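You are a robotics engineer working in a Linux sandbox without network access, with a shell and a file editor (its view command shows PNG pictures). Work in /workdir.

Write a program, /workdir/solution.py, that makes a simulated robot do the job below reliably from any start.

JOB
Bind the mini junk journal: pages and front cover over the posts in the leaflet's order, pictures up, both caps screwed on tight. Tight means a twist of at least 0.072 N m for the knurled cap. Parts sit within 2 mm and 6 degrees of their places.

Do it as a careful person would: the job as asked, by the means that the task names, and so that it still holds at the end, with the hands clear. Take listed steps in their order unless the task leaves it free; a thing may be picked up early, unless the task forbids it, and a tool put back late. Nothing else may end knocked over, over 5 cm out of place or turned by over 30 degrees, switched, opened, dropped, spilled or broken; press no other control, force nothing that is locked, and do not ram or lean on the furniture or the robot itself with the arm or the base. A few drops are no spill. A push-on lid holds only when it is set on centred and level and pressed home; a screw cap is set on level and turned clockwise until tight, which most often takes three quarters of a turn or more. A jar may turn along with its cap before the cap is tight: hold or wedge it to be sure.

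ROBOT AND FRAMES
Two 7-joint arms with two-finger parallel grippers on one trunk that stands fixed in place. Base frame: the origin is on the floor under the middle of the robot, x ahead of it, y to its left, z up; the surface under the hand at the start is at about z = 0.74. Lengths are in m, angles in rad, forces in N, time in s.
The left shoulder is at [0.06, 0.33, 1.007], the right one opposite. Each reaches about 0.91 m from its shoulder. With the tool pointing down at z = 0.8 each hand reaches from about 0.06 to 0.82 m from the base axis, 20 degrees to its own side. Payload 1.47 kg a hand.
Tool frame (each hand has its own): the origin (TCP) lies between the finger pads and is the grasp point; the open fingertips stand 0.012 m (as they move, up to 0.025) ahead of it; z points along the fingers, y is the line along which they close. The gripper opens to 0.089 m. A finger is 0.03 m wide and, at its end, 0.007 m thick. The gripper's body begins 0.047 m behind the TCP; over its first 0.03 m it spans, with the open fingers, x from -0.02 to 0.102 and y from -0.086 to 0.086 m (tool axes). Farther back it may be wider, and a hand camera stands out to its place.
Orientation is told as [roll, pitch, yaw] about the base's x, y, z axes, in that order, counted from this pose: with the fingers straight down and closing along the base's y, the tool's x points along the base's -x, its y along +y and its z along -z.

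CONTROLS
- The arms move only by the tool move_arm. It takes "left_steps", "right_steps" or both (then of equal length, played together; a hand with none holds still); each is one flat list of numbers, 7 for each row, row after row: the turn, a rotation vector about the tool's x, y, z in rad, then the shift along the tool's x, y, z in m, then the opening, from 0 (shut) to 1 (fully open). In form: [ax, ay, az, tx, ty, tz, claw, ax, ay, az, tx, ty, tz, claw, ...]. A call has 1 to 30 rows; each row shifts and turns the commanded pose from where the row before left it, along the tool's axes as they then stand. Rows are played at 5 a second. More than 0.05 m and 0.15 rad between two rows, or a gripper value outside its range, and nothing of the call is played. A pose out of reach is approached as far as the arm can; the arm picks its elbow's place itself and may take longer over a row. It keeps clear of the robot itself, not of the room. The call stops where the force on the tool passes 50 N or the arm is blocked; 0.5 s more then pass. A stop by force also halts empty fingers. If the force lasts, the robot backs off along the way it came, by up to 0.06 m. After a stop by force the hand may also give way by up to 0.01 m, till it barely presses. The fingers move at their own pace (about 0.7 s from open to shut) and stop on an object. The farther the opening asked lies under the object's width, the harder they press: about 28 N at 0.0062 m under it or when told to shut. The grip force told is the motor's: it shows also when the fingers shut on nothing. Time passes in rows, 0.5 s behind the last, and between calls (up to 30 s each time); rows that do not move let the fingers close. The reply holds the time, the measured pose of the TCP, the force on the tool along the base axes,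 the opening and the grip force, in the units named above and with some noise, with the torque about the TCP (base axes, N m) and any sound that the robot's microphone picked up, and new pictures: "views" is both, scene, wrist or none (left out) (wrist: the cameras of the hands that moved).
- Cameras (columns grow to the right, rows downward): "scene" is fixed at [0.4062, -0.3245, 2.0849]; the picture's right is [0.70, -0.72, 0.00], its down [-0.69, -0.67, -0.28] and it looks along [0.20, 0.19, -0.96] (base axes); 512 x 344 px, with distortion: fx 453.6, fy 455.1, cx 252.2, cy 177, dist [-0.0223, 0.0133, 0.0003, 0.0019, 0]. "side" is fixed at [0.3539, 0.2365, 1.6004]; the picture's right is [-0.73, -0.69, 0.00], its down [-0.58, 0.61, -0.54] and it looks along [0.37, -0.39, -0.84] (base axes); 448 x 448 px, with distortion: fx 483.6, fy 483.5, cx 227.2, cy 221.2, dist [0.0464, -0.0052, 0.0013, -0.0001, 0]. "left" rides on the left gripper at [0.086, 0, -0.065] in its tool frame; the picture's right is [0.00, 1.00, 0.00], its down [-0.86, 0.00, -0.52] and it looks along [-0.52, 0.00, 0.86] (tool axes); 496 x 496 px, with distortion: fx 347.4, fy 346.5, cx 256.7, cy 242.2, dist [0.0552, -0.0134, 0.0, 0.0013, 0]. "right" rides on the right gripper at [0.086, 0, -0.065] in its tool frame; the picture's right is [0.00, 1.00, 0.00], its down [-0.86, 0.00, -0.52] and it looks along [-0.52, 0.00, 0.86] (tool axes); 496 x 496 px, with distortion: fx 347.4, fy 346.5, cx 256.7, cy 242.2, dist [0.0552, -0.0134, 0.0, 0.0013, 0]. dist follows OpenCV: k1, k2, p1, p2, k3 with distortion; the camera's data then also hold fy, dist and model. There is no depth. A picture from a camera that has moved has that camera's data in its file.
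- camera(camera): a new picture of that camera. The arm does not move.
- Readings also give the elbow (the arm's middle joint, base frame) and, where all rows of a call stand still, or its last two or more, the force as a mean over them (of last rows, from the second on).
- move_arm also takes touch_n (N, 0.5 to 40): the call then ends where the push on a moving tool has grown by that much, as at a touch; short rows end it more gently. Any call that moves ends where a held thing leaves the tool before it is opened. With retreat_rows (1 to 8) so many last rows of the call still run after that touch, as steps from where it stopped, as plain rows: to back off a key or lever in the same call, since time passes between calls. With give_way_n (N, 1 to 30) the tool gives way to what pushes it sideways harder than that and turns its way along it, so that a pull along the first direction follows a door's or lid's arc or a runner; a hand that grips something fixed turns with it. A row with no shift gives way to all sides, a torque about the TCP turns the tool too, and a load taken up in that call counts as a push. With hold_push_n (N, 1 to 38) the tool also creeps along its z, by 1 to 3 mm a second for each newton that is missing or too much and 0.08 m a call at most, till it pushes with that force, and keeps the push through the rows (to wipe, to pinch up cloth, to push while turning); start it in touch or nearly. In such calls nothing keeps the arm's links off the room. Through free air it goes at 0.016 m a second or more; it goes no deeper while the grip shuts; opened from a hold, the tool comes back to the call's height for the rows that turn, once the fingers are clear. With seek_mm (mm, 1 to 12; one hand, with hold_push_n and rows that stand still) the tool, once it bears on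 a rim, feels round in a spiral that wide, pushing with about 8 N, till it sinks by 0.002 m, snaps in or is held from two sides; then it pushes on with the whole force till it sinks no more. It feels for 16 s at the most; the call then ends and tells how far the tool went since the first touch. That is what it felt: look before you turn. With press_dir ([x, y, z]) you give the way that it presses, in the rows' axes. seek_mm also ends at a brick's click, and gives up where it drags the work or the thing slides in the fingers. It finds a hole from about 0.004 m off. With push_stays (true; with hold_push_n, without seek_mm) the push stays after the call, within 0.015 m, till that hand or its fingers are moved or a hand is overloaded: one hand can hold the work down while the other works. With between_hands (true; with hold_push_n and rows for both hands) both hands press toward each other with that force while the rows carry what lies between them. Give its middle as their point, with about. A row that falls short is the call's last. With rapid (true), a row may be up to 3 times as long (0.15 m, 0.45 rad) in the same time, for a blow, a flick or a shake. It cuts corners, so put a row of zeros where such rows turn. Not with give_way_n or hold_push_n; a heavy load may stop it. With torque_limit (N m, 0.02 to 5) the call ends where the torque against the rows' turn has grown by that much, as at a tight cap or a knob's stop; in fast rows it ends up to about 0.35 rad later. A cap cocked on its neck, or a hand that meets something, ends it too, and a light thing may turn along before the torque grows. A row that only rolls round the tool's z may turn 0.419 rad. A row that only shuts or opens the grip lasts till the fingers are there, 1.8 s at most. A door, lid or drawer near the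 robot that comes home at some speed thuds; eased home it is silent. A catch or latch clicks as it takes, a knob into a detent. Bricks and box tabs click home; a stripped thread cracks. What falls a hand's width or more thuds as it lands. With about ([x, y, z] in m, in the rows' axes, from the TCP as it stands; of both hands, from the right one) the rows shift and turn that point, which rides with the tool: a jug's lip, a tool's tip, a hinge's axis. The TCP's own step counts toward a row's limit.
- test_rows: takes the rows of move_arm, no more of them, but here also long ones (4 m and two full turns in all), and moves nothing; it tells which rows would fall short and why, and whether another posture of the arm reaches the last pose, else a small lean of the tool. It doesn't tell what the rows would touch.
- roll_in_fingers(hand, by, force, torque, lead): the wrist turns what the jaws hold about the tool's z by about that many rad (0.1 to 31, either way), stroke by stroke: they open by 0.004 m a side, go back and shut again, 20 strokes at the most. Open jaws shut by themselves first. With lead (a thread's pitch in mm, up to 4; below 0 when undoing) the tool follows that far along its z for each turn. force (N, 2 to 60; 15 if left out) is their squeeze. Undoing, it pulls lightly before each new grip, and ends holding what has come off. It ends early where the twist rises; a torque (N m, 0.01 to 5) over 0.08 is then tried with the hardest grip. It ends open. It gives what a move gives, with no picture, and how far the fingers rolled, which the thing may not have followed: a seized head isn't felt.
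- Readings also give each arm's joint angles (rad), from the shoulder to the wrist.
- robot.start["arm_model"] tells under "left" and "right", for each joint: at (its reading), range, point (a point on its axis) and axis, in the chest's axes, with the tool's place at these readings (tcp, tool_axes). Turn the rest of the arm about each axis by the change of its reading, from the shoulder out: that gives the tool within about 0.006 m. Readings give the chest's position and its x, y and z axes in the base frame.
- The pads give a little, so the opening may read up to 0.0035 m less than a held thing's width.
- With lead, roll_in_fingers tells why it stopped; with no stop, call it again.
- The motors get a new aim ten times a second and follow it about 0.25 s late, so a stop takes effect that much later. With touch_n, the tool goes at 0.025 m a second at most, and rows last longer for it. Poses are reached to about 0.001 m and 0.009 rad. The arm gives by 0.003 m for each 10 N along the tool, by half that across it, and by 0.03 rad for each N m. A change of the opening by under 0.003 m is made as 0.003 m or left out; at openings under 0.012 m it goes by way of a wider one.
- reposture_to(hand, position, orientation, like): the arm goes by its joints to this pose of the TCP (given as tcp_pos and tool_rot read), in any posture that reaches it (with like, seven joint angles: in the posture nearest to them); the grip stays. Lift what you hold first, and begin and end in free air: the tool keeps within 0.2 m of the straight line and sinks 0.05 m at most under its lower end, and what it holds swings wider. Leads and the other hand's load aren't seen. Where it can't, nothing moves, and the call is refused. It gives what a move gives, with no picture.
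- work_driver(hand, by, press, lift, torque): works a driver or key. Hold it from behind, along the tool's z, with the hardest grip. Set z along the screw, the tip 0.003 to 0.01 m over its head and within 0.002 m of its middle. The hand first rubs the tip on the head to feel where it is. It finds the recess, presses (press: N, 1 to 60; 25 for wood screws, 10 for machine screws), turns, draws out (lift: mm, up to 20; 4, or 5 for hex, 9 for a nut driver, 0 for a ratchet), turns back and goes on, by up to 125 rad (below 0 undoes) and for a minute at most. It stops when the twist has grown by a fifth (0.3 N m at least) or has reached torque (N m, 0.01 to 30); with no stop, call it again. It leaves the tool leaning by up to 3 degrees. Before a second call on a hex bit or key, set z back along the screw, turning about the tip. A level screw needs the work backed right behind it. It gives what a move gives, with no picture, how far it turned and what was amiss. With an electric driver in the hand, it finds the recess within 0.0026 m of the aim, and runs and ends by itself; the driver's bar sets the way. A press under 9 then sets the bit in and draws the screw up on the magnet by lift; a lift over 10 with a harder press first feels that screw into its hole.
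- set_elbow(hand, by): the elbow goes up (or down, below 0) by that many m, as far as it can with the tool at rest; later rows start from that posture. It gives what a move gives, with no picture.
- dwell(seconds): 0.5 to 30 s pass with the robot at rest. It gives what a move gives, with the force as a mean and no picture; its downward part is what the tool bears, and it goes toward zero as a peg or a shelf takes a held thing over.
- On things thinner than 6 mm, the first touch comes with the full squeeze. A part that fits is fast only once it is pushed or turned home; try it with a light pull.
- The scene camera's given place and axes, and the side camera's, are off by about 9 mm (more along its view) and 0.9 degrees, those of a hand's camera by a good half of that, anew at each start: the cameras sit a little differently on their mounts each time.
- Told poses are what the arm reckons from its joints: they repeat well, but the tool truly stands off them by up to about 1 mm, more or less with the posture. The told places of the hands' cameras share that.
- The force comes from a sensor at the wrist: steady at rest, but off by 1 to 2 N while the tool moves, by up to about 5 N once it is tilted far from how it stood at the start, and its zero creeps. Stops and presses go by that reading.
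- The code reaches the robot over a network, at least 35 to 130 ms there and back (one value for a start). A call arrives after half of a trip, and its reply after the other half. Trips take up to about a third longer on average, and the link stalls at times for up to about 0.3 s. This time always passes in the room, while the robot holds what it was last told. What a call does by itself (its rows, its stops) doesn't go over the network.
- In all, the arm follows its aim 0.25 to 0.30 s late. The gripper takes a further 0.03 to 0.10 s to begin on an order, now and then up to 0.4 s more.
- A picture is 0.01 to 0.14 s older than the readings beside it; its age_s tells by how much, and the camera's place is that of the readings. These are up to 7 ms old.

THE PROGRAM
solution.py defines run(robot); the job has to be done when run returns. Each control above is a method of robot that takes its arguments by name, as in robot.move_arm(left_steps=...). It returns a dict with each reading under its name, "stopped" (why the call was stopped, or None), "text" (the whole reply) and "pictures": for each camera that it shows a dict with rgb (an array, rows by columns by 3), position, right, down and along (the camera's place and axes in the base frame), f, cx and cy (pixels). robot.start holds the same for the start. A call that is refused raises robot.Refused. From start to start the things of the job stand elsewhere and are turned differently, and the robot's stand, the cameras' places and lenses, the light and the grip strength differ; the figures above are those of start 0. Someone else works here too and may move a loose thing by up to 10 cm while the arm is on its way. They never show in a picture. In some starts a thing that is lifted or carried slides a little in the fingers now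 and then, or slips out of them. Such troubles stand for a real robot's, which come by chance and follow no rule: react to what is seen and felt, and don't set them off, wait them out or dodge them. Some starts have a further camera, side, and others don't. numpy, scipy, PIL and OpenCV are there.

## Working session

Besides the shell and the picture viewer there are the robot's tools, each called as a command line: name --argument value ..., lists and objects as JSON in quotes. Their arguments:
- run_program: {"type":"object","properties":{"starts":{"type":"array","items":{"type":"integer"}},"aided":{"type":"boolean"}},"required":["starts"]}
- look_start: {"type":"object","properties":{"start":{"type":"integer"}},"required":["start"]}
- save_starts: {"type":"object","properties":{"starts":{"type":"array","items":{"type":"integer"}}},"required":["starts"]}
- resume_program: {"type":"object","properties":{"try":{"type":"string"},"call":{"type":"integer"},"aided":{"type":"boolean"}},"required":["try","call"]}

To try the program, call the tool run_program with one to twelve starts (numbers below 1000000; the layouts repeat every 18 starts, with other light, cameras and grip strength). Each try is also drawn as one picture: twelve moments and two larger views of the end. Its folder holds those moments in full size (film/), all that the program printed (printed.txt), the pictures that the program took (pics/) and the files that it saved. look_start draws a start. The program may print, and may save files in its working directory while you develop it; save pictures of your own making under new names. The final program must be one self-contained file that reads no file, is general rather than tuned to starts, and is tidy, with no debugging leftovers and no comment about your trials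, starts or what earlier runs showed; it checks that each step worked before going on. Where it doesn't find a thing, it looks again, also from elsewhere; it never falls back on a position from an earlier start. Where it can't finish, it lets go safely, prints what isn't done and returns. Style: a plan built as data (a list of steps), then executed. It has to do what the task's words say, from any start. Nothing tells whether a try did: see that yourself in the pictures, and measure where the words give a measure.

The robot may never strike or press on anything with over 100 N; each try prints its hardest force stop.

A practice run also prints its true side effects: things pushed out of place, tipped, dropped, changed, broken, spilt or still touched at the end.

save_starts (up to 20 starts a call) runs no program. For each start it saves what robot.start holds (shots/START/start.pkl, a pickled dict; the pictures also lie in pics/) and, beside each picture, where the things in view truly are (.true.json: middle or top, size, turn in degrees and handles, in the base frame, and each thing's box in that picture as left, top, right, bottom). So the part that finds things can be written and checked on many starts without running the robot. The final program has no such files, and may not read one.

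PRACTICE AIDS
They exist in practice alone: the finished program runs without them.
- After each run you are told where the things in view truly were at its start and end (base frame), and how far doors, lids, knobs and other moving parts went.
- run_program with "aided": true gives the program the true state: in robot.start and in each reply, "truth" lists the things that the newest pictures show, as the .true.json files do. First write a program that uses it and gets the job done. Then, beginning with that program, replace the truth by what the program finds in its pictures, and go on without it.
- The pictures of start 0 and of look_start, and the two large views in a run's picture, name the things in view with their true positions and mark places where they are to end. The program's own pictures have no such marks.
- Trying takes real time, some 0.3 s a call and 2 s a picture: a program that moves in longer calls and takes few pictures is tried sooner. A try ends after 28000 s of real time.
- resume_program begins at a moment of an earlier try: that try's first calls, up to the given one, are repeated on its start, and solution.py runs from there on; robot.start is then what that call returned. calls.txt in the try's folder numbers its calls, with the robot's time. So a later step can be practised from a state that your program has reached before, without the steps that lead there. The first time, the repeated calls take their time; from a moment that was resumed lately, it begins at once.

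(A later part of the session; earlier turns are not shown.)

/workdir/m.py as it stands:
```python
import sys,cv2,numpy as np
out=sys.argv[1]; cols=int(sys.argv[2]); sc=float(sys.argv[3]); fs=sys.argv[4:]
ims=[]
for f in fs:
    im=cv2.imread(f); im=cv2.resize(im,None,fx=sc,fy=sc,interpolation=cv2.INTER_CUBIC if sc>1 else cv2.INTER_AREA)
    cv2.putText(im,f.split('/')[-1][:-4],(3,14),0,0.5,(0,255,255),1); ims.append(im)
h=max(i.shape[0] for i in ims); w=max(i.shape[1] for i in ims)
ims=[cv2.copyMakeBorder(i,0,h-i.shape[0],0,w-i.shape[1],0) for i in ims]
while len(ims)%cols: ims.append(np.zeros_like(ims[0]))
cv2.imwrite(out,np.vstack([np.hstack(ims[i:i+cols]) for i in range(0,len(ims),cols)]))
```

```bash
cd /workdir; cat > tr.py <<'E'
import pickle,json,numpy as np,os
def load(s): return pickle.load(open(f'/workdir/shots/{s}/start.pkl','rb'))
def truth(s):
    d=load(s); seen={}
    for c in d['pictures']:
        for t in json.load(open(f'/workdir/shots/{s}/pics/000_{c}.true.json'))['things']:
            seen[(t['name'],tuple(t['centre']))]=t
    return list(seen.values())
E
python3 - <<'E'
from tr import *
for s in [0,18,36,54,1,19,2,20]:
    d=load(s);print(s,list(d['pictures']),d['left_tcp_pos'],d['right_tcp_pos'],d['left_joint angles'],d['right_joint angles'],d['pictures']['left']['f'],d['pictures']['left']['cx'],d['pictures']['left']['dist'],d['pictures']['scene']['position'])
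    print('   ',[(t['name'][:5],t['centre'][:2],t['yaw']) for t in truth(s)])
for s in range(36):
    T=truth(s)
    print(s,len(load(s)['pictures']),' '.join('%s %.2f/%.2f'%(t['name'][:3],np.hypot(t['centre'][0]-.06,t['centre'][1]-.33),np.hypot(t['centre'][0]-.06,t['centre'][1]+.33)) for t in T if 'dry' not in t['name']))
E
```

```text
0 ['scene', 'right', 'left', 'side'] [0.4381, 0.149, 1.0411] [0.5611, -0.2805, 0.9862] [0.702, -0.209, -0.23, 2.042, -0.049, 1.302, -2.653] [1.986, -0.665, -1.555, 1.824, -0.681, 1.381, -2.555] 347.4 256.7 [ 0.0552 -0.0134  0.      0.0013  0.    ] [ 0.4062 -0.3245  2.0849]
    [('back ', [0.683, -0.174], -20.0), ('blue ', [0.733, -0.403], -97.0), ('yello', [0.747, -0.015], -62.0), ('green', [0.722, -0.498], -97.0), ('pink ', [0.658, 0.152], -62.0), ('purpl', [0.745, -0.309], -97.0), ('front', [0.706, 0.07], -62.0), ('knurl', [0.861, 0.005], -170.0), ('knurl', [0.754, -0.213], -10.0), ('dryin', [0.737, -0.404], -97.0), ('dryin', [0.706, 0.07], -62.0)]
18 ['scene', 'right', 'left', 'side'] [0.4389, 0.1461, 1.0528] [0.3293, -0.6267, 1.0484] [0.707, -0.201, -0.23, 2.002, -0.045, 1.339, -2.649] [-0.979, -0.269, 0.129, 2.082, 0.035, 1.325, 2.278] 347.4 256.7 [ 0.0552 -0.0134  0.      0.0013  0.    ] [ 0.2895 -0.1274  2.1937]
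    [('back ', [0.683, -0.174], -20.0), ('blue ', [0.733, -0.403], -97.0), ('yello', [0.747, -0.015], -62.0), ('green', [0.722, -0.498], -97.0), ('pink ', [0.658, 0.152], -62.0), ('purpl', [0.745, -0.309], -97.0), ('front', [0.706, 0.07], -62.0), ('knurl', [0.861, 0.005], -170.0), ('knurl', [0.754, -0.213], -10.0), ('dryin', [0.706, 0.07], -62.0)]
36 ['scene', 'right', 'left', 'side'] [0.4907, 0.2121, 0.9787] [0.4209, -0.1929, 1.0085] [1.714, -0.403, -1.299, 2.082, -0.414, 1.204, -2.541] [1.41, -0.517, -0.873, 2.215, -0.403, 1.299, -2.421] 347.4 256.7 [ 0.0552 -0.0134  0.      0.0013  0.    ] [ 0.5495 -0.1545  1.7726]
    [('back ', [0.683, -0.174], -20.0), ('blue ', [0.733, -0.403], -97.0), ('yello', [0.747, -0.015], -62.0), ('green', [0.722, -0.498], -97.0), ('pink ', [0.658, 0.152], -62.0), ('purpl', [0.745, -0.309], -97.0), ('front', [0.706, 0.07], -62.0), ('knurl', [0.861, 0.005], -170.0), ('knurl', [0.754, -0.213], -10.0), ('dryin', [0.706, 0.07], -62.0)]
54 ['scene', 'right', 'left', 'side'] [0.4478, 0.1167, 0.9927] [0.4671, -0.2999, 1.0449] [0.553, -0.106, -0.049, 2.084, -0.005, 1.164, -2.635] [1.14, -0.417, -0.888, 2.056, -0.328, 1.37, -2.779] 347.4 256.7 [ 0.0552 -0.0134  0.      0.0013  0.    ] [ 0.5941 -0.1174  1.7555]
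    [('back ', [0.683, -0.174], -20.0), ('blue ', [0.733, -0.403], -97.0), ('yello', [0.747, -0.015], -62.0), ('green', [0.722, -0.498], -97.0), ('pink ', [0.658, 0.152], -62.0), ('purpl', [0.745, -0.309], -97.0), ('front', [0.706, 0.07], -62.0), ('knurl', [0.861, 0.005], -170.0), ('knurl', [0.754, -0.213], -10.0), ('dryin', [0.706, 0.07], -62.0), ('dryin', [0.737, -0.404], -97.0)]
1 ['scene', 'right', 'left', 'side'] [0.4207, 0.1914, 1.0833] [0.4335, -0.1627, 1.0285] [1.114, -0.394, -0.6, 2.018, -0.22, 1.456, -2.569] [1.445, -0.393, -0.876, 2.098, -0.309, 1.314, -2.45] 347.4 256.7 [ 0.0552 -0.0134  0.      0.0013  0.    ] [0.4949 0.1679 1.7387]
    [('back ', [0.716, -0.111], -108.0), ('blue ', [0.679, -0.299], -89.0), ('yello', [0.651, -0.014], -86.0), ('green', [0.68, -0.394], -89.0), ('pink ', [0.637, 0.175], -86.0), ('purpl', [0.678, -0.204], -89.0), ('front', [0.648, 0.081], -86.0), ('knurl', [0.73, 0.123], -156.0), ('knurl', [0.783, -0.175], 176.0), ('dryin', [0.683, -0.298], -89.0), ('dryin', [0.648, 0.081], -86.0)]
19 ['scene', 'right', 'left', 'side'] [0.4367, 0.1536, 1.0556] [0.4176, -0.2001, 1.0635] [0.702, -0.222, -0.236, 2.014, -0.052, 1.346, -2.658] [1.407, -0.546, -0.815, 2.082, -0.391, 1.463, -2.424] 347.4 256.7 [ 0.0552 -0.0134  0.      0.0013  0.    ] [0.4397 0.14   1.7332]
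    [('back ', [0.716, -0.111], -108.0), ('blue ', [0.679, -0.299], -89.0), ('yello', [0.651, -0.014], -86.0), ('green', [0.68, -0.394], -89.0), ('pink ', [0.637, 0.175], -86.0), ('purpl', [0.678, -0.204], -89.0), ('front', [0.648, 0.081], -86.0), ('knurl', [0.73, 0.123], -156.0), ('knurl', [0.783, -0.175], 176.0), ('dryin', [0.648, 0.081], -86.0), ('dryin', [0.683, -0.298], -89.0)]
2 ['scene', 'right', 'left', 'side'] [0.437, 0.1519, 1.0635] [0.3889, -0.2505, 1.0537] [0.702, -0.218, -0.23, 1.988, -0.051, 1.367, -2.656] [1.293, -0.735, -0.747, 2.217, -0.475, 1.517, -2.423] 347.4 256.7 [ 0.0552 -0.0134  0.      0.0013  0.    ] [ 0.7767 -0.2005  1.7718]
    [('back ', [0.687, -0.065], -111.0), ('blue ', [0.634, -0.293], -112.0), ('yello', [0.551, -0.088], -89.0), ('green', [0.599, -0.382], -112.0), ('pink ', [0.548, 0.102], -89.0), ('purpl', [0.669, -0.205], -112.0), ('front', [0.553, 0.007], -89.0), ('knurl', [0.678, 0.097], -24.0), ('knurl', [0.75, -0.224], 81.0), ('dryin', [0.553, 0.007], -89.0), ('dryin', [0.638, -0.295], -112.0)]
20 ['scene', 'right', 'left', 'side'] [0.446, 0.1234, 1.0385] [0.502, -0.2929, 0.9983] [0.714, -0.143, -0.208, 1.988, -0.031, 1.293, -2.625] [1.395, -0.319, -1.183, 2.056, -0.314, 1.227, -2.801] 347.4 256.7 [ 0.0552 -0.0134  0.      0.0013  0.    ] [0.3762 0.2591 2.0563]
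    [('back ', [0.687, -0.065], -111.0), ('blue ', [0.634, -0.293], -112.0), ('yello', [0.551, -0.088], -89.0), ('green', [0.599, -0.382], -112.0), ('pink ', [0.548, 0.102], -89.0), ('purpl', [0.669, -0.205], -112.0), ('front', [0.553, 0.007], -89.0), ('knurl', [0.678, 0.097], -24.0), ('knurl', [0.75, -0.224], 81.0), ('dryin', [0.638, -0.295], -112.0), ('dryin', [0.553, 0.007], -89.0)]
0 4 bac 0.80/0.64 blu 1.00/0.68 yel 0.77/0.76 gre 1.06/0.68 pin 0.62/0.77 pur 0.94/0.69 fro 0.70/0.76 knu 0.86/0.87 knu 0.88/0.70
1 4 bac 0.79/0.69 blu 0.88/0.62 yel 0.68/0.67 gre 0.95/0.62 pin 0.60/0.77 pur 0.82/0.63 fro 0.64/0.72 knu 0.70/0.81 knu 0.88/0.74
2 4 bac 0.74/0.68 blu 0.85/0.58 yel 0.64/0.55 gre 0.89/0.54 pin 0.54/0.65 pur 0.81/0.62 fro 0.59/0.60 knu 0.66/0.75 knu 0.88/0.70
3 4 bac 0.85/0.67 blu 0.97/0.60 yel 0.72/0.61 gre 1.02/0.60 pin 0.57/0.64 pur 0.91/0.62 fro 0.64/0.63 knu 0.77/0.71 knu 0.96/0.75
4 4 bac 0.89/0.67 blu 1.00/0.63 yel 0.80/0.66 gre 1.08/0.66 pin 0.64/0.66 pur 0.92/0.61 fro 0.72/0.66 knu 0.81/0.77 knu 1.01/0.73
5 4 bac 0.87/0.69 blu 1.03/0.66 yel 0.77/0.55 gre 1.12/0.71 pin 0.65/0.62 pur 0.94/0.62 fro 0.71/0.58 knu 0.91/0.81 knu 0.98/0.75
6 4 bac 0.70/0.63 blu 0.86/0.58 yel 0.66/0.72 gre 0.94/0.59 pin 0.65/0.86 pur 0.79/0.59 fro 0.65/0.79 knu 0.82/0.84 knu 0.92/0.81
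7 4 bac 0.76/0.71 blu 0.85/0.58 yel 0.70/0.75 gre 0.94/0.62 pin 0.63/0.85 pur 0.76/0.56 fro 0.67/0.80 knu 0.80/0.87 knu 0.89/0.77
8 4 bac 0.86/0.69 blu 0.95/0.57 yel 0.74/0.66 gre 1.04/0.64 pin 0.62/0.72 pur 0.85/0.50 fro 0.68/0.68 knu 0.83/0.73 knu 1.01/0.72
9 4 bac 0.79/0.69 blu 0.91/0.59 yel 0.64/0.65 gre 0.95/0.55 pin 0.57/0.77 pur 0.89/0.64 fro 0.60/0.71 knu 0.85/0.79 knu 0.92/0.74
10 4 bac 0.84/0.71 blu 0.96/0.60 yel 0.61/0.64 gre 1.02/0.60 pin 0.63/0.82 pur 0.91/0.62 fro 0.62/0.73 knu 0.80/0.73 knu 0.96/0.72
11 4 bac 0.78/0.71 blu 0.85/0.59 yel 0.65/0.73 gre 0.94/0.62 pin 0.60/0.84 pur 0.77/0.58 fro 0.62/0.78 knu 0.75/0.81 knu 0.89/0.71
12 4 bac 0.72/0.65 blu 0.90/0.56 yel 0.69/0.73 gre 0.99/0.61 pin 0.55/0.77 pur 0.81/0.53 fro 0.62/0.74 knu 0.80/0.73 knu 0.90/0.70
13 4 bac 0.88/0.70 blu 0.90/0.54 yel 0.66/0.62 gre 0.98/0.56 pin 0.65/0.78 pur 0.83/0.54 fro 0.65/0.70 knu 0.79/0.62 knu 0.99/0.67
14 4 bac 0.77/0.71 blu 0.81/0.56 yel 0.55/0.64 gre 0.90/0.60 pin 0.54/0.80 pur 0.72/0.54 fro 0.54/0.72 knu 0.75/0.81 knu 0.92/0.71
15 4 bac 0.83/0.66 blu 0.93/0.58 yel 0.71/0.67 gre 1.01/0.63 pin 0.63/0.76 pur 0.84/0.55 fro 0.67/0.71 knu 0.81/0.79 knu 0.95/0.76
16 4 bac 0.77/0.68 blu 0.91/0.66 yel 0.66/0.71 gre 0.98/0.66 pin 0.56/0.80 pur 0.85/0.67 fro 0.61/0.75 knu 0.81/0.85 knu 0.90/0.76
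17 4 bac 0.87/0.68 blu 1.04/0.68 yel 0.72/0.66 gre 1.10/0.69 pin 0.65/0.76 pur 0.98/0.68 fro 0.68/0.71 knu 0.89/0.84 knu 1.05/0.77
18 4 bac 0.80/0.64 blu 1.00/0.68 yel 0.77/0.76 gre 1.06/0.68 pin 0.62/0.77 pur 0.94/0.69 fro 0.70/0.76 knu 0.86/0.87 knu 0.88/0.70
19 4 bac 0.79/0.69 blu 0.88/0.62 yel 0.68/0.67 gre 0.95/0.62 pin 0.60/0.77 pur 0.82/0.63 fro 0.64/0.72 knu 0.70/0.81 knu 0.88/0.74
20 4 bac 0.74/0.68 blu 0.85/0.58 yel 0.64/0.55 gre 0.89/0.54 pin 0.54/0.65 pur 0.81/0.62 fro 0.59/0.60 knu 0.66/0.75 knu 0.88/0.70
21 4 bac 0.85/0.67 blu 0.97/0.60 yel 0.72/0.61 gre 1.02/0.60 pin 0.57/0.64 pur 0.91/0.62 fro 0.64/0.63 knu 0.77/0.71 knu 0.96/0.75
22 4 bac 0.89/0.67 blu 1.00/0.63 yel 0.80/0.66 gre 1.08/0.66 pin 0.64/0.66 pur 0.92/0.61 fro 0.72/0.66 knu 0.81/0.77 knu 1.01/0.73
23 4 bac 0.87/0.69 blu 1.03/0.66 yel 0.77/0.55 gre 1.12/0.71 pin 0.65/0.62 pur 0.95/0.62 fro 0.71/0.58 knu 0.91/0.81 knu 0.98/0.75
24 4 bac 0.70/0.63 blu 0.86/0.58 yel 0.66/0.72 gre 0.94/0.59 pin 0.65/0.86 pur 0.79/0.59 fro 0.65/0.79 knu 0.82/0.84 knu 0.92/0.81
25 4 bac 0.76/0.71 blu 0.85/0.58 yel 0.70/0.75 gre 0.94/0.62 pin 0.63/0.85 pur 0.76/0.56 fro 0.67/0.80 knu 0.80/0.87 knu 0.89/0.77
26 4 bac 0.86/0.69 blu 0.95/0.57 yel 0.74/0.66 gre 1.04/0.64 pin 0.62/0.72 pur 0.85/0.50 fro 0.68/0.68 knu 0.83/0.73 knu 1.01/0.72
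27 4 bac 0.79/0.69 blu 0.91/0.59 yel 0.64/0.65 gre 0.95/0.55 pin 0.57/0.77 pur 0.89/0.64 fro 0.60/0.71 knu 0.85/0.79 knu 0.92/0.74
28 4 bac 0.84/0.71 blu 0.96/0.60 yel 0.61/0.64 gre 1.02/0.60 pin 0.63/0.82 pur 0.91/0.62 fro 0.62/0.73 knu 0.80/0.73 knu 0.96/0.72
29 4 bac 0.78/0.71 blu 0.85/0.59 yel 0.65/0.73 gre 0.94/0.62 pin 0.60/0.84 pur 0.77/0.58 fro 0.62/0.78 knu 0.75/0.81 knu 0.89/0.71
30 4 bac 0.72/0.65 blu 0.90/0.56 yel 0.69/0.73 gre 0.99/0.61 pin 0.55/0.77 pur 0.81/0.53 fro 0.62/0.74 knu 0.80/0.73 knu 0.90/0.70
31 4 bac 0.88/0.70 blu 0.90/0.54 yel 0.66/0.62 gre 0.98/0.56 pin 0.65/0.78 pur 0.83/0.54 fro 0.65/0.70 knu 0.79/0.62 knu 0.99/0.67
32 4 bac 0.77/0.71 blu 0.81/0.56 yel 0.55/0.64 gre 0.90/0.60 pin 0.54/0.80 pur 0.72/0.54 fro 0.54/0.72 knu 0.75/0.81 knu 0.92/0.71
33 4 bac 0.83/0.66 blu 0.93/0.58 yel 0.71/0.67 gre 1.01/0.63 pin 0.63/0.76 pur 0.84/0.55 fro 0.67/0.71 knu 0.81/0.79 knu 0.95/0.76
34 4 bac 0.77/0.68 blu 0.91/0.66 yel 0.66/0.71 gre 0.98/0.66 pin 0.56/0.80 pur 0.85/0.67 fro 0.61/0.75 knu 0.81/0.85 knu 0.90/0.76
35 4 bac 0.87/0.68 blu 1.04/0.68 yel 0.72/0.66 gre 1.10/0.69 pin 0.65/0.76 pur 0.98/0.68 fro 0.68/0.71 knu 0.89/0.84 knu 1.05/0.77
```

```bash
cd /workdir; cat > lib0.py <<'E'
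import numpy as np, cv2, pickle, time
from scipy.spatial.transform import Rotation as Rot
R0=np.diag([-1.,1.,-1.])
def rpy2R(rpy): return Rot.from_euler('xyz',rpy).as_matrix()@R0
def R2rpy(R): return Rot.from_matrix(R@R0).as_euler('xyz')
def Rz(a): return Rot.from_euler('z',a).as_matrix()
def tool(head,lean=0.):
    "camera side toward heading; fingers lean toward heading"
    return Rz(head+np.pi)@Rot.from_euler('y',lean).as_matrix()@R0
class Kin:
    def __init__(s,st,side):
        m=st['arm_model'][side]; C=np.array(st['chest axes']).T; c=np.array(st['chest position'])
        s.at=np.array(m['at']); s.rng=np.array(m['range']); s.pt=np.array(m['point'])@C.T+c
        s.ax=np.array(m['axis'])@C.T; s.ax/=np.linalg.norm(s.ax,axis=1)[:,None]
        s.tcp=C@np.array(m['tcp'])+c; s.R=rpy2R(st[side+'_tool_rot']); s.S=s.pt[0]; s.sg=np.sign(s.ax[0,2])
    def fk(s,q):
        R=np.eye(3);t=np.zeros(3);A=[];P=[]
        for i in range(7):
            A.append(R@s.ax[i]);P.append(R@s.pt[i]+t)
            Ri=cv2.Rodrigues(s.ax[i]*(q[i]-s.at[i]))[0]
            t=R@(s.pt[i]-Ri@s.pt[i])+t;R=R@Ri
        p=R@s.tcp+t;A=np.array(A);P=np.array(P)
        return p,R@s.R,np.vstack([np.cross(A,p-P).T,A.T]),P
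    def ik(s,p,R,q=None):
        if q is None:
            az=np.arctan2(p[1]-s.S[1],p[0]-s.S[0]); h=np.arctan2(R[1,0]+R[1,2]*0,R[0,0])
            q=np.array([s.sg*az,0.3,0,1.5,0,1.2,s.sg*((az-h+np.pi)%(2*np.pi)-np.pi)])
        q=np.array(q,float)
        for it in range(100):
            pc,Rc,J,_=s.fk(q)
            e=np.r_[p-pc,0.3*Rot.from_matrix(R@Rc.T).as_rotvec()];J[3:]*=0.3
            Ji=J.T@np.linalg.inv(J@J.T+1e-4*np.eye(6))
            g=np.zeros(7);g[2]=-0.3*q[2]*(it<60);
            dq=Ji@e+(np.eye(7)-Ji@J)@g
            q=np.clip(q+dq*min(1,0.3/np.abs(dq).max()),s.rng[:,0]+.03,s.rng[:,1]-.03)
        return q,np.linalg.norm(e)
class Arm:
    def __init__(s,robot,side,st):
        s.r=robot; s.side=side; s.st=st; s.claw=1.0; s.kin=Kin(st,side) if 'arm_model' in st else None
    @property
    def p(s): return np.array(s.st[s.side+'_tcp_pos'])
    @property
    def R(s): return rpy2R(s.st[s.side+'_tool_rot'])
    def rows(s,p,R,claw,step=0.04,ang=0.14):
        p0=s.p; Rs=s.R
        rv=Rot.from_matrix(Rs.T@R).as_rotvec()
        n=max(1,int(np.ceil(max(np.linalg.norm(p-p0)/step,np.linalg.norm(rv)/ang))))
        out=[]; Rc=Rs
        for i in range(n):
            d=Rc.T@((p-p0)/n)
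            out.append(list(rv/n)+list(d)+[claw])
            Rc=Rc@Rot.from_rotvec(rv/n).as_matrix()
        return out
    def play(s,rows,**kw):
        while rows:
            ch,rows=rows[:30],rows[30:]
            k=dict(kw)
            if rows: k.pop('views',None)
            s.st=s.r.move_arm(**{s.side+'_steps':[float(v) for r in ch for v in r]},**k)
            ex={k:v for k,v in s.st.items() if not k.startswith(('left_','right_','chest','time','text','pictures','truth','stopped',s.side+' joints allow'))}
            if ex: print('   EX',ex)
            if s.st['stopped']:
                print('   STOP',s.st['stopped']); break
        return s.st
    def go(s,p=None,R=None,claw=None,step=0.04,ang=0.14,still=0,**kw):
        p=s.p if p is None else np.array(p,float); R=s.R if R is None else R
        s.claw=claw=s.claw if claw is None else claw
        s.tp=p;s.tR=R
        return s.play(s.rows(p,R,claw,step,ang)+[[0]*6+[claw]]*still,**kw)
    def repost(s,p,R):
        q,e=s.kin.ik(np.array(p),R); s.tp=np.array(p);s.tR=R
        print('ik',np.round(q,2),e)
        s.st=s.r.reposture_to(hand=s.side,position=[float(v) for v in p],orientation=[float(v) for v in R2rpy(R)],like=[float(v) for v in q])
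    def rep(s,tag=''):
        st=s.st;a=s.side
        print(tag,'t',st['time'],'p',st[a+'_tcp_pos'],'err',np.round(1e3*(s.p-s.tp),1),np.round(1e3*Rot.from_matrix(s.R@s.tR.T).as_rotvec()),'F',st[a+'_force'],'M',st[a+'_moment'],'w',st[a+'_grip_width'],st[a+'_grasp_force'],'q',np.round(st[a+'_joint angles'],2))
def thing(st,name,near=None):
    c=[t for t in st['truth'] if t['name']==name]
    if near is not None: c.sort(key=lambda t:np.linalg.norm(np.array(t['centre'][:2])-near[:2]))
    return c[0]
LOG=[]
def keep(st,tag=''):
    LOG.append((tag,st)); pickle.dump(LOG,open('log.pkl','wb'))
def look(arm,c,head,d,lean=0.545,tag=''):
    R=tool(head,lean)
    cam=np.array(c)-R@np.array([-0.52,0,0.854])*d
    p=cam-R@np.array([0.086,0,-0.065])
    r=arm.go(p,R,views='wrist',still=2); arm.rep(tag); keep(r,tag)
    return r
E
cat > body.py <<'E'
def run(robot):
    T=st=robot.start
    A=Arm(robot,'right',st); B=Arm(robot,'left',st)
    A.repost([0.55,-0.3,0.95],tool(0,0.545)); A.rep('repost'); print(A.st['text'])
    B.repost([0.5,0.3,0.95],tool(0,0.545)); B.rep('repost')
    A.go(views='wrist');A.rep()
    bc=np.array(thing(T,'back cover')['centre'])
    for h,l,d in [(0,.545,.16),(0,.545,.135),(0.7,.545,.14),(1.4,.3,.14),(0,0,.13),(-1.,0.2,.14),(0,0.9,.14)]:
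        look(A,bc,h,d,l,'back')
    A.go(A.p+[0,0,0.04])
    for n in ['purple','blue','green']:
        t=thing(T,n+' journal page')
        look(A,t['centre'],np.radians(t['yaw']+90),0.135,0.545,n)
    t=thing(T,'blue journal page')
    look(A,t['centre'],np.radians(t['yaw']+90),0.15,1.1,'blue low')
    c=thing(T,'knurled cap',np.array([0.7,-0.3]))['centre']
    look(A,c,0,0.15,0.545,'cap')
    # touch table
    for lean in (0,0.545):
      for w in (1,0.75,0.6,0.3,0.15,0):
        A.go([0.6,-0.28,0.79],tool(0,lean),claw=w,still=3);A.rep('above')
        A.go([0.6,-0.28,0.745],touch_n=3,step=0.003);A.rep('touch %s %s'%(lean,w))
        A.st=robot.dwell(seconds=0.5);A.rep('  dwell')
    A.go([0.55,-0.35,0.95],tool(0,0.545),claw=1)
    for n in ['yellow journal page','front cover','pink journal page']:
        t=thing(T,n)
        look(B,t['centre'],np.radians(t['yaw']+90),0.135,0.545,n)
E
cat lib0.py body.py > solution.py
```

```text
(no output)
```

run_program --starts '[0]' --aided true

```text
start 0: the program ran to its end; ended at 106 s after 56 calls; force stops 0; side effects: none; picture: runs/004_start0/film.png
truly, at the start (base frame, m): back cover middle [0.683, -0.174, 0.752], turned -20.0 degrees; blue journal page middle [0.733, -0.403, 0.759], turned -97.0 degrees; yellow journal page middle [0.747, -0.015, 0.759], turned -62.0 degrees; green journal page middle [0.722, -0.498, 0.759], turned -97.0 degrees; pink journal page middle [0.658, 0.152, 0.759], turned -62.0 degrees; purple journal page middle [0.745, -0.309, 0.759], turned -97.0 degrees; front cover middle [0.706, 0.07, 0.759], turned -62.0 degrees; knurled cap middle [0.861, 0.005, 0.747], turned -170.0 degrees; knurled cap middle [0.754, -0.213, 0.747], turned -10.0 degrees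; drying board middle [0.737, -0.404, 0.749], turned -97.0 degrees; drying board middle [0.706, 0.07, 0.749], turned -62.0 degrees
truly, at the end (base frame, m): back cover middle [0.683, -0.174, 0.752], turned -20.0 degrees; blue journal page middle [0.733, -0.403, 0.759], turned -97.0 degrees; yellow journal page middle [0.747, -0.015, 0.759], turned -62.0 degrees; green journal page middle [0.722, -0.498, 0.759], turned -97.0 degrees; pink journal page middle [0.658, 0.152, 0.759], turned -62.0 degrees; purple journal page middle [0.745, -0.309, 0.759], turned -97.0 degrees; front cover middle [0.706, 0.07, 0.759], turned -62.0 degrees; knurled cap middle [0.861, 0.005, 0.747], turned -170.0 degrees; knurled cap middle [0.754, -0.213, 0.747], turned -10.0 degrees; drying board middle [0.706, 0.07, 0.749], turned -62.0 degrees; drying board middle [0.737, -0.404, 0.749], turned -97.0 degrees
 -0.19  0.47]
   STOP stopped in row 10 (right hand): the force on the tool changed by as much as was asked; the commanded pose now lies on the row's line, as far along as the tool got
touch 0.545 0.3 t 87.3 p [0.601, -0.2806, 0.769] err [ 1.  -0.6 24. ] [0. 0. 0.] F [0.0, 1.3, 0.2] M [-0.14, 0.02, -0.13] w 0.026 0.1 q [ 0.33  0.48 -0.3   2.37 -0.35 -0.25  0.47]
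  dwell t 88.3 p [0.6009, -0.2805, 0.769] err [ 0.9 -0.5 24. ] [0. 0. 0.] F [0.0, 1.2, 0.4] M [-0.13, 0.02, -0.12] w 0.026 0.1 q [ 0.33  0.48 -0.3   2.37 -0.35 -0.25  0.47]
above t 89.7 p [0.5995, -0.2795, 0.7893] err [-0.5  0.5 -0.7] [-3.  2.  0.] F [0.3, 1.2, 0.3] M [-0.13, 0.06, -0.13] w 0.0132 0.0 q [ 0.34  0.41 -0.3   2.39 -0.36 -0.19  0.46]
   STOP stopped in row 9 (right hand): the force on the tool changed by as much as was asked; the commanded pose now lies on the row's line, as far along as the tool got
touch 0.545 0.15 t 92.1 p [0.5995, -0.2792, 0.7691] err [-0.5  0.8 24.1] [0. 0. 0.] F [-0.2, 1.0, 0.6] M [-0.12, 0.0, -0.12] w 0.0132 0.0 q [ 0.35  0.48 -0.31  2.38 -0.34 -0.25  0.46]
  dwell t 93.1 p [0.5995, -0.2792, 0.7691] err [-0.5  0.8 24.1] [0. 0. 0.] F [-0.3, 1.0, 0.4] M [-0.12, -0.01, -0.12] w 0.0132 0.1 q [ 0.35  0.48 -0.31  2.38 -0.34 -0.25  0.46]
above t 94.5 p [0.6, -0.2801, 0.7895] err [ 0.  -0.1 -0.5] [-3.  2.  0.] F [0.2, 1.5, 0.1] M [-0.16, 0.04, -0.15] w 0.0 22.0 q [ 0.34  0.41 -0.3   2.39 -0.35 -0.19  0.46]
   STOP stopped in row 9 (right hand): the force on the tool changed by as much as was asked; the commanded pose now lies on the row's line, as far along as the tool got
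touch 0.545 0 t 96.9 p [0.6007, -0.2805, 0.7682] err [ 0.7 -0.5 23.2] [0. 0. 0.] F [0.2, 1.2, 0.0] M [-0.13, 0.04, -0.13] w 0.0 20.8 q [ 0.35  0.48 -0.31  2.37 -0.34 -0.25  0.46]
  dwell t 98.0 p [0.6008, -0.2805, 0.7682] err [ 0.8 -0.5 23.2] [0. 0. 0.] F [0.0, 1.2, 0.1] M [-0.12, 0.02, -0.12] w 0.0 21.1 q [ 0.35  0.48 -0.31  2.37 -0.34 -0.25  0.46]
yellow journal page t 103.0 p [0.7121, -0.0339, 0.7946] err [ 0.  -0.3  0.8] [-2. -1. -1.] F [0.2, -0.5, 0.0] M [0.06, 0.02, 0.05] w 0.0888 0.1 q [ 0.44  1.09  0.37  1.02 -0.99  1.01  1.6 ]
front cover t 104.6 p [0.6704, 0.0514, 0.7929] err [-0.7 -0.  -0.9] [ 3.  1. -1.] F [0.1, -0.4, -0.4] M [0.06, -0.01, 0.03] w 0.0888 0.2 q [ 0.26  0.78  0.36  1.56 -1.08  0.81  1.74]
pink journal page t 106.2 p [0.6236, 0.1334, 0.7939] err [ 0.5 -0.   0.1] [-1.  2. -0.] F [0.1, -0.6, -0.4] M [0.09, -0.01, 0.05] w 0.0888 0.0 q [ 0.13  0.55  0.32  1.93 -1.16  0.63  1.82]
```

```bash
cd /workdir; R=runs/004_start0; grep -E '^(ik|repost|back|purple|blue|green|cap|  dwell|   EX)' $R/printed.txt | cut -c1-215; ls $R $R/pics | grep png | tr '\n' ' '; P=$R/pics; python3 m.py v/a.png 4 1.0 $(ls $P/*right.png | tail -n +3) $(ls $P/*left.png | tail -n 3)
```

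```text
ik [ 0.06 -0.18  0.    2.52 -0.12  0.26  0.17] 5.767075730734697e-16
repost t 3.8 p [0.5495, -0.3002, 0.9494] err [-0.5 -0.2 -0.6] [2. 0. 1.] F [-0.5, 1.2, 0.4] M [-0.13, -0.03, -0.12] w 0.0888 0.0 q [ 0.07 -0.18 -0.02  2.52 -0.12  0.26  0.17]
ik [ 0.07 -0.36  0.    2.68 -0.13  0.28  0.18] 2.4941802868926144e-16
repost t 7.8 p [0.4996, 0.3002, 0.9498] err [-0.4  0.2 -0.2] [-2. -1.  3.] F [0.2, -0.4, 0.0] M [0.07, 0.04, 0.03] w 0.0888 0.1 q [ 0.06 -0.36  0.    2.69 -0.12  0.27  0.18]
back t 10.7 p [0.6439, -0.1743, 0.8117] err [ 0.4 -0.3 -0.1] [-0. -0.  2.] F [-0.3, 1.2, 0.4] M [-0.13, 0.0, -0.13] w 0.0888 0.1 q [ 0.33  0.47 -0.13  2.09 -0.82  0.08  1.03]
back t 11.9 p [0.6436, -0.1739, 0.7872] err [0.2 0.1 0.4] [-0. -0.  2.] F [-0.4, 1.2, 0.5] M [-0.12, -0.01, -0.12] w 0.0888 0.0 q [ 0.4   0.54 -0.22  2.08 -0.87  0.02  1.1 ]
back t 13.8 p [0.653, -0.1992, 0.7921] err [0.3 0.3 0.3] [-1.  2. -6.] F [-0.1, 1.3, 0.3] M [-0.14, -0.02, -0.09] w 0.0888 0.2 q [-0.65  0.77  0.78  2.03 -0.83  0.16 -0.02]
back t 16.0 p [0.6774, -0.2026, 0.8002] err [-0.7 -0.3 -0. ] [4. 2. 0.] F [0.2, 0.5, 0.0] M [-0.05, 0.01, 0.02] w 0.0888 0.1 q [-0.66  1.05  1.06  1.58 -0.74  0.92 -0.89]
back t 19.2 p [0.6646, -0.174, 0.7979] err [-0.   0.  -0.1] [-5. -7.  4.] F [0.0, -0.1, 0.2] M [0.01, 0.0, 0.0] w 0.0888 0.1 q [-0.25  0.84  0.68  1.5  -0.6   1.    0.59]
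back t 21.8 p [0.6714, -0.154, 0.802] err [ 1.2 -0.  -0.8] [ 4. -0. -3.] F [-0.3, -0.1, 0.2] M [0.02, -0.03, -0.01] w 0.0888 0.1 q [ 0.02  0.76  0.42  1.5  -0.6   0.96  1.68]
back t 24.5 p [0.6318, -0.1739, 0.7758] err [-0.3  0.1  0.2] [ 3.  5. -3.] F [-0.3, 2.0, 0.6] M [-0.13, 0.05, -0.28] w 0.0888 0.1 q [ 0.1   0.53  0.19  2.07 -2.47  0.44  2.61]
purple t 27.4 p [0.7064, -0.3038, 0.7952] err [0.7 0.4 1.4] [-2. -3.  3.] F [-0.3, 1.1, 0.2] M [-0.11, -0.01, -0.12] w 0.0888 0.1 q [-0.19  0.63  0.18  1.89 -1.02  0.16  1.02]
blue t 29.0 p [0.6939, -0.3982, 0.7936] err [ 0.2 -0.  -0.2] [-2. -3.  3.] F [-0.6, 0.8, 0.3] M [-0.07, -0.04, -0.09] w 0.0888 0.1 q [-0.42  0.62  0.24  1.94 -0.96  0.08  0.79]
green t 30.6 p [0.683, -0.493, 0.7936] err [ 0.3  0.2 -0.2] [0. 4. 2.] F [-0.4, 1.0, 0.4] M [-0.1, -0.01, -0.1] w 0.0888 0.1 q [-0.74  0.68  0.41  1.92 -0.86  0.1   0.48]
blue low t 32.5 p [0.674, -0.3962, 0.7812] err [ 0.4 -0.5  0.7] [ 2. -1. -6.] F [-0.1, 1.9, 0.4] M [-0.06, 0.07, -0.32] w 0.0888 0.0 q [ 0.42  0.99 -0.62  2.19 -0.09 -1.02  0.58]
cap t 34.5 p [0.7132, -0.2123, 0.7961] err [-1.2  0.7 -0.7] [-3. -1.  2.] F [-0.1, 1.0, 0.3] M [-0.1, 0.02, -0.12] w 0.0888 0.0 q [ 0.26  0.64 -0.12  1.89 -0.39  0.08  0.56]
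  dwell t 41.2 p [0.6004, -0.2801, 0.7518] err [ 0.4 -0.1  6.8] [0. 0. 0.] F [0.1, -0.1, 0.3] M [-0.01, 0.03, 0.0] w 0.0888 0.1 q [-0.08  0.57  0.18  1.94 -0.16  0.65  0.2 ]
  dwell t 46.7 p [0.6004, -0.2801, 0.7592] err [ 0.4 -0.1 14.2] [0. 0. 0.] F [0.0, -0.1, 0.2] M [-0.01, 0.01, 0.0] w 0.0668 0.2 q [-0.08  0.55  0.18  1.94 -0.16  0.66  0.2 ]
  dwell t 52.0 p [0.5998, -0.2796, 0.7619] err [-0.2  0.4 16.9] [0. 0. 0.] F [0.2, -0.3, 0.2] M [0.0, 0.03, -0.01] w 0.0532 0.8 q [-0.08  0.55  0.18  1.94 -0.15  0.67  0.2 ]
  dwell t 57.1 p [0.5995, -0.2804, 0.7649] err [-0.5 -0.4 19.9] [0. 0. 0.] F [0.3, -0.2, 0.3] M [0.02, 0.05, -0.01] w 0.0272 0.1 q [-0.08  0.53  0.18  1.95 -0.15  0.66  0.19]
  dwell t 62.1 p [0.6002, -0.2798, 0.7649] err [ 0.2  0.2 19.9] [0. 0. 0.] F [0.4, -0.2, 0.3] M [0.02, 0.06, 0.0] w 0.0132 0.0 q [-0.07  0.54  0.18  1.93 -0.14  0.68  0.19]
  dwell t 67.2 p [0.6005, -0.2803, 0.764] err [ 0.5 -0.3 19. ] [0. 0. 0.] F [0.0, 0.1, 0.1] M [-0.02, 0.02, 0.0] w 0.0 22.3 q [-0.07  0.54  0.17  1.94 -0.14  0.66  0.19]
  dwell t 73.4 p [0.6002, -0.2801, 0.7578] err [ 0.2 -0.1 12.8] [-0.  1.  0.] F [-0.1, 1.3, 0.4] M [-0.12, 0.04, -0.13] w 0.0884 0.6 q [ 0.36  0.52 -0.32  2.37 -0.36 -0.28  0.49]
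  dwell t 78.5 p [0.6004, -0.2797, 0.7639] err [ 0.4  0.3 18.9] [-0.  1.  0.] F [0.3, 1.5, 0.5] M [-0.15, 0.06, -0.14] w 0.0668 0.1 q [ 0.35  0.49 -0.32  2.37 -0.35 -0.26  0.48]
  dwell t 83.5 p [0.599, -0.28, 0.7666] err [-1.   0.  21.6] [0. 0. 0.] F [-0.1, 1.5, 0.1] M [-0.16, 0.0, -0.14] w 0.0532 0.0 q [ 0.34  0.48 -0.31  2.38 -0.35 -0.26  0.48]
  dwell t 88.3 p [0.6009, -0.2805, 0.769] err [ 0.9 -0.5 24. ] [0. 0. 0.] F [0.0, 1.2, 0.4] M [-0.13, 0.02, -0.12] w 0.026 0.1 q [ 0.33  0.48 -0.3   2.37 -0.35 -0.25  0.47]
  dwell t 93.1 p [0.5995, -0.2792, 0.7691] err [-0.5  0.8 24.1] [0. 0. 0.] F [-0.3, 1.0, 0.4] M [-0.12, -0.01, -0.12] w 0.0132 0.1 q [ 0.35  0.48 -0.31  2.38 -0.34 -0.25  0.46]
  dwell t 98.0 p [0.6008, -0.2805, 0.7682] err [ 0.8 -0.5 23.2] [0. 0. 0.] F [0.0, 1.2, 0.1] M [-0.12, 0.02, -0.12] w 0.0 21.1 q [ 0.35  0.48 -0.31  2.37 -0.34 -0.25  0.46]
film.png 000_left.png 000_right.png 000_scene.png 000_side.png 004_right.png 005_right.png 006_right.png 007_right.png 009_right.png 010_right.png 012_right.png 013_right.png 016_right.png 017_right.png 018_right.png 020_right.png 021_right.png 071_left.png 072_left.png 074_left.png 
```

View /workdir/v/a.png

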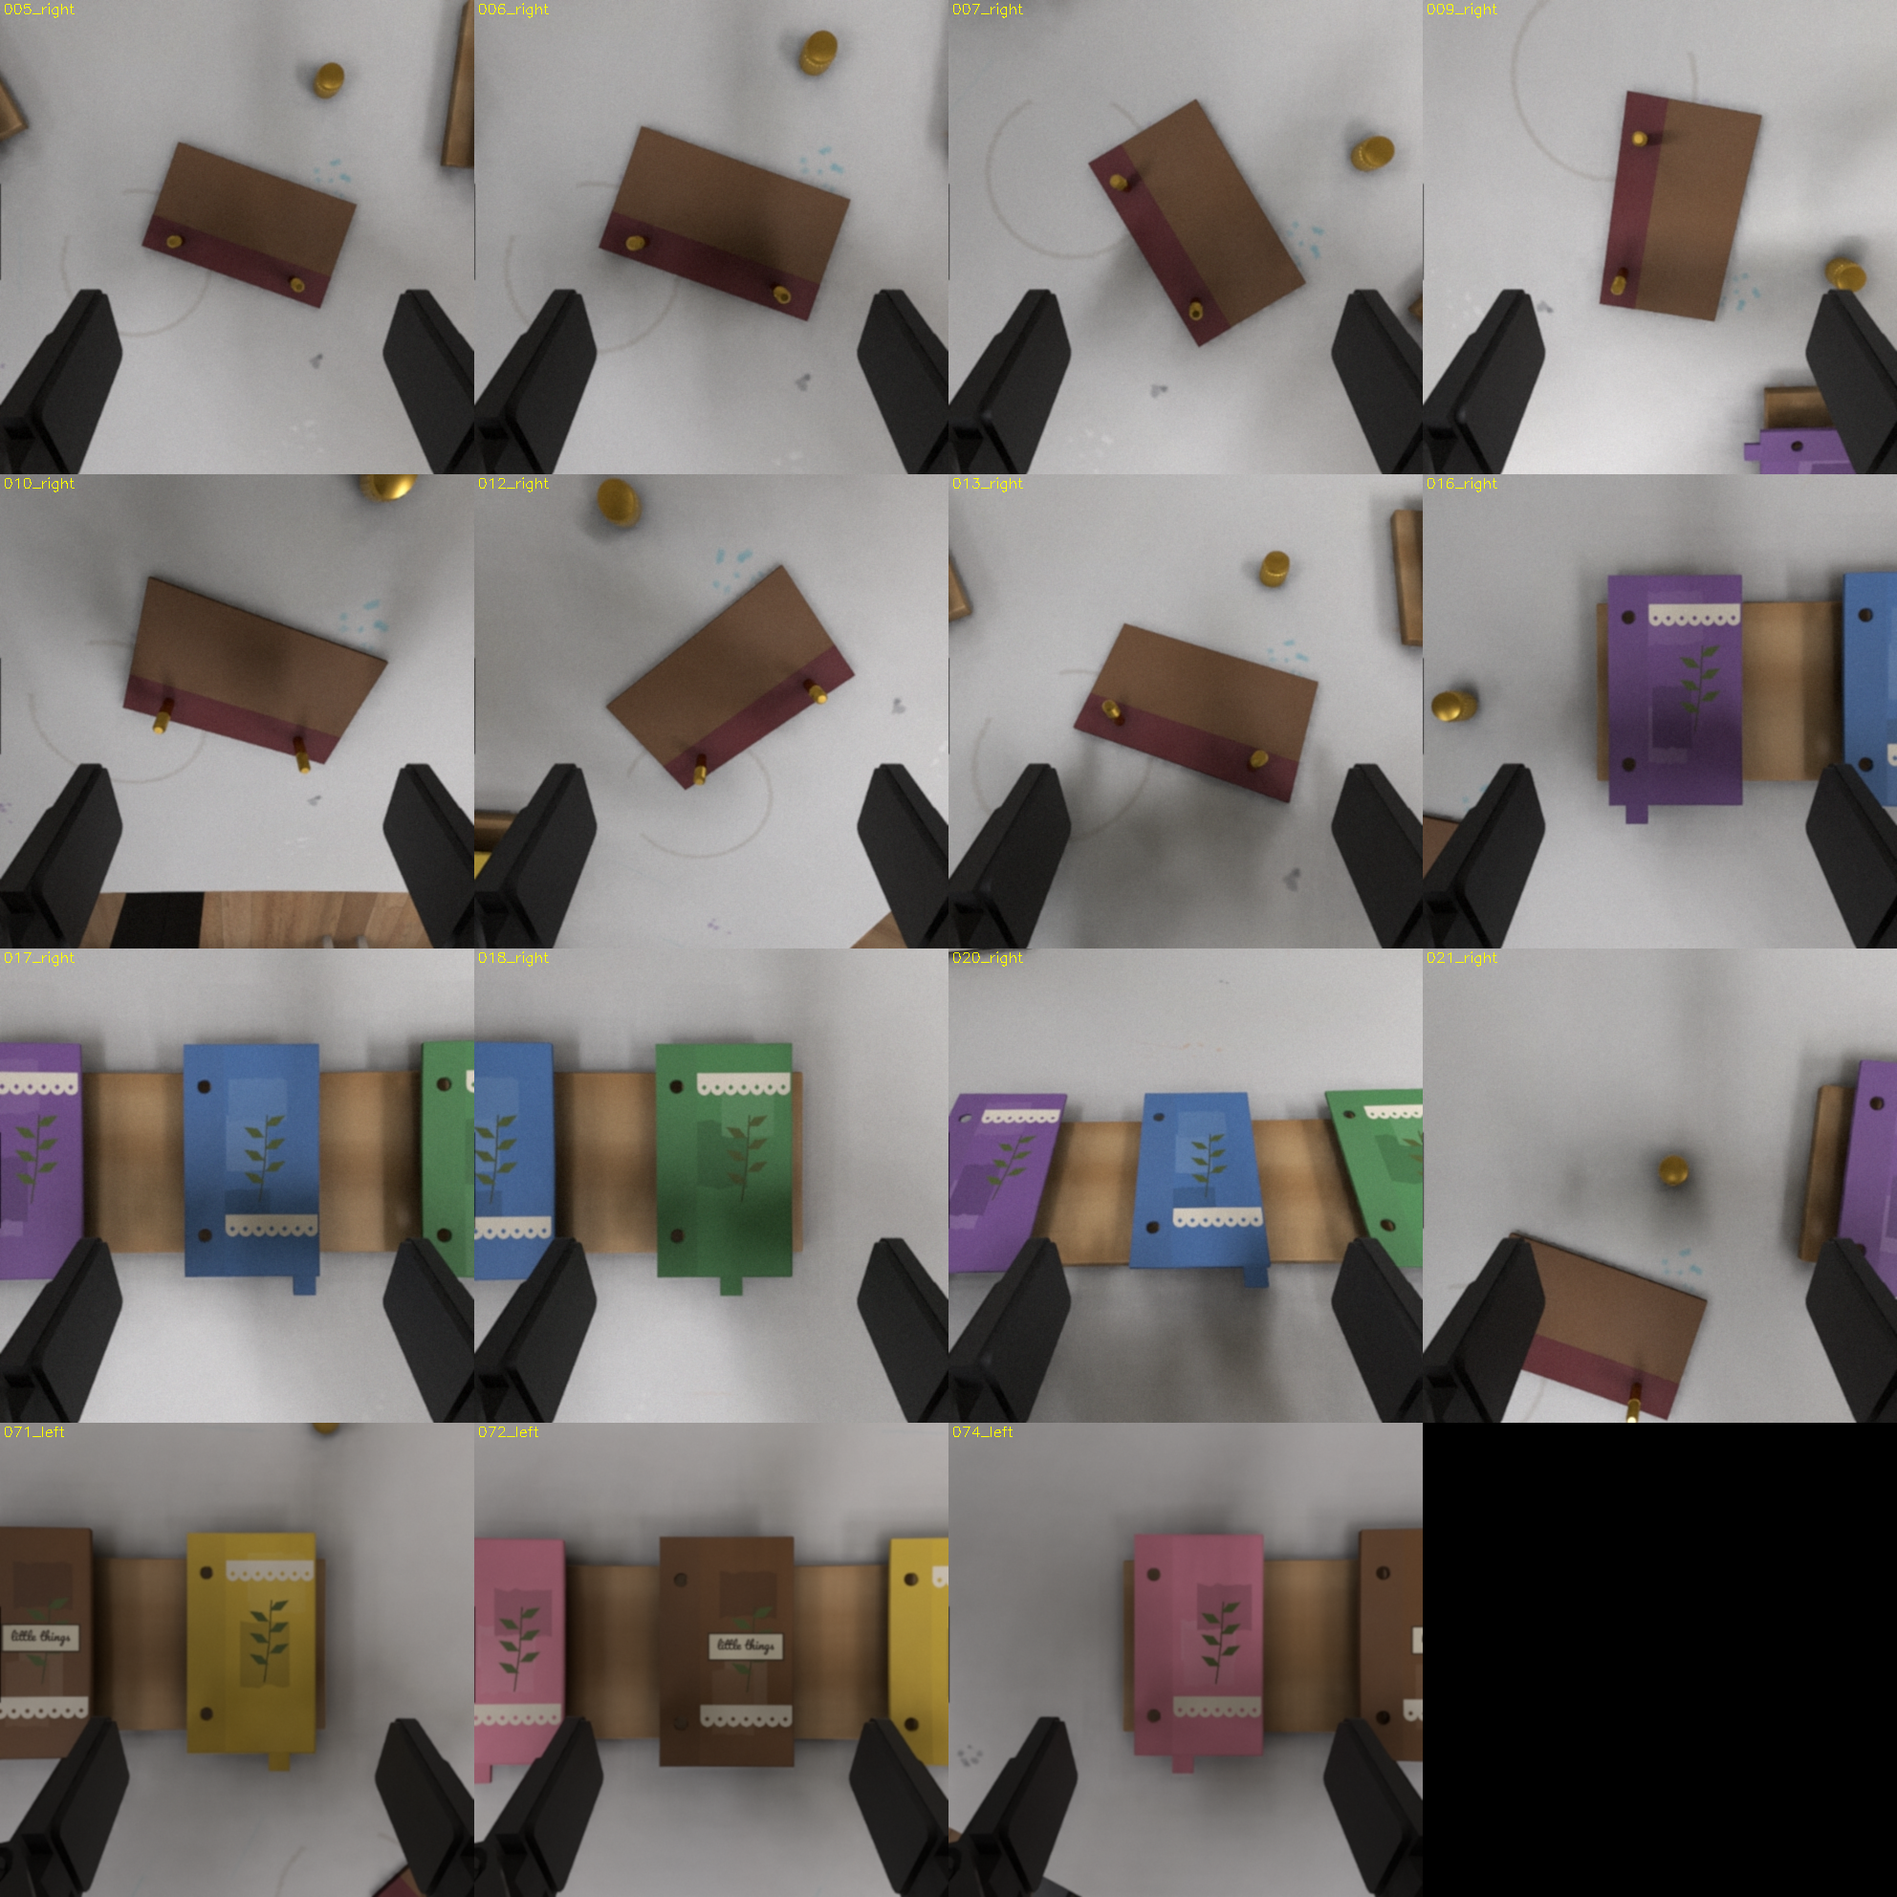

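```bash
cd /workdir; python3 - <<'E'
import cv2,numpy as np
P='runs/004_start0/pics/'
def c(f,x,y,r=36,s=5):
    im=cv2.imread(P+f+'.png'); im=cv2.copyMakeBorder(im,60,60,60,60,0); a=im[y+60-r:y+60+r,x+60-r:x+60+r]
    a=cv2.resize(a,None,fx=s,fy=s,interpolation=cv2.INTER_CUBIC); return np.clip((a/255.)**0.7*255,0,255).astype(np.uint8)
a=[c('010_right',170,255),c('010_right',315,292),c('012_right',236,306),c('021_right',222,470),c('006_right',168,254)]
b=[c('006_right',360,55),c('016_right',33,242),c('013_right',342,98),c('021_right',262,232),c('072_left',216,165)]
cv2.imwrite('v/a.png',np.vstack([np.hstack(a),np.hstack(b)]))
E
```

```text
(no output)
```

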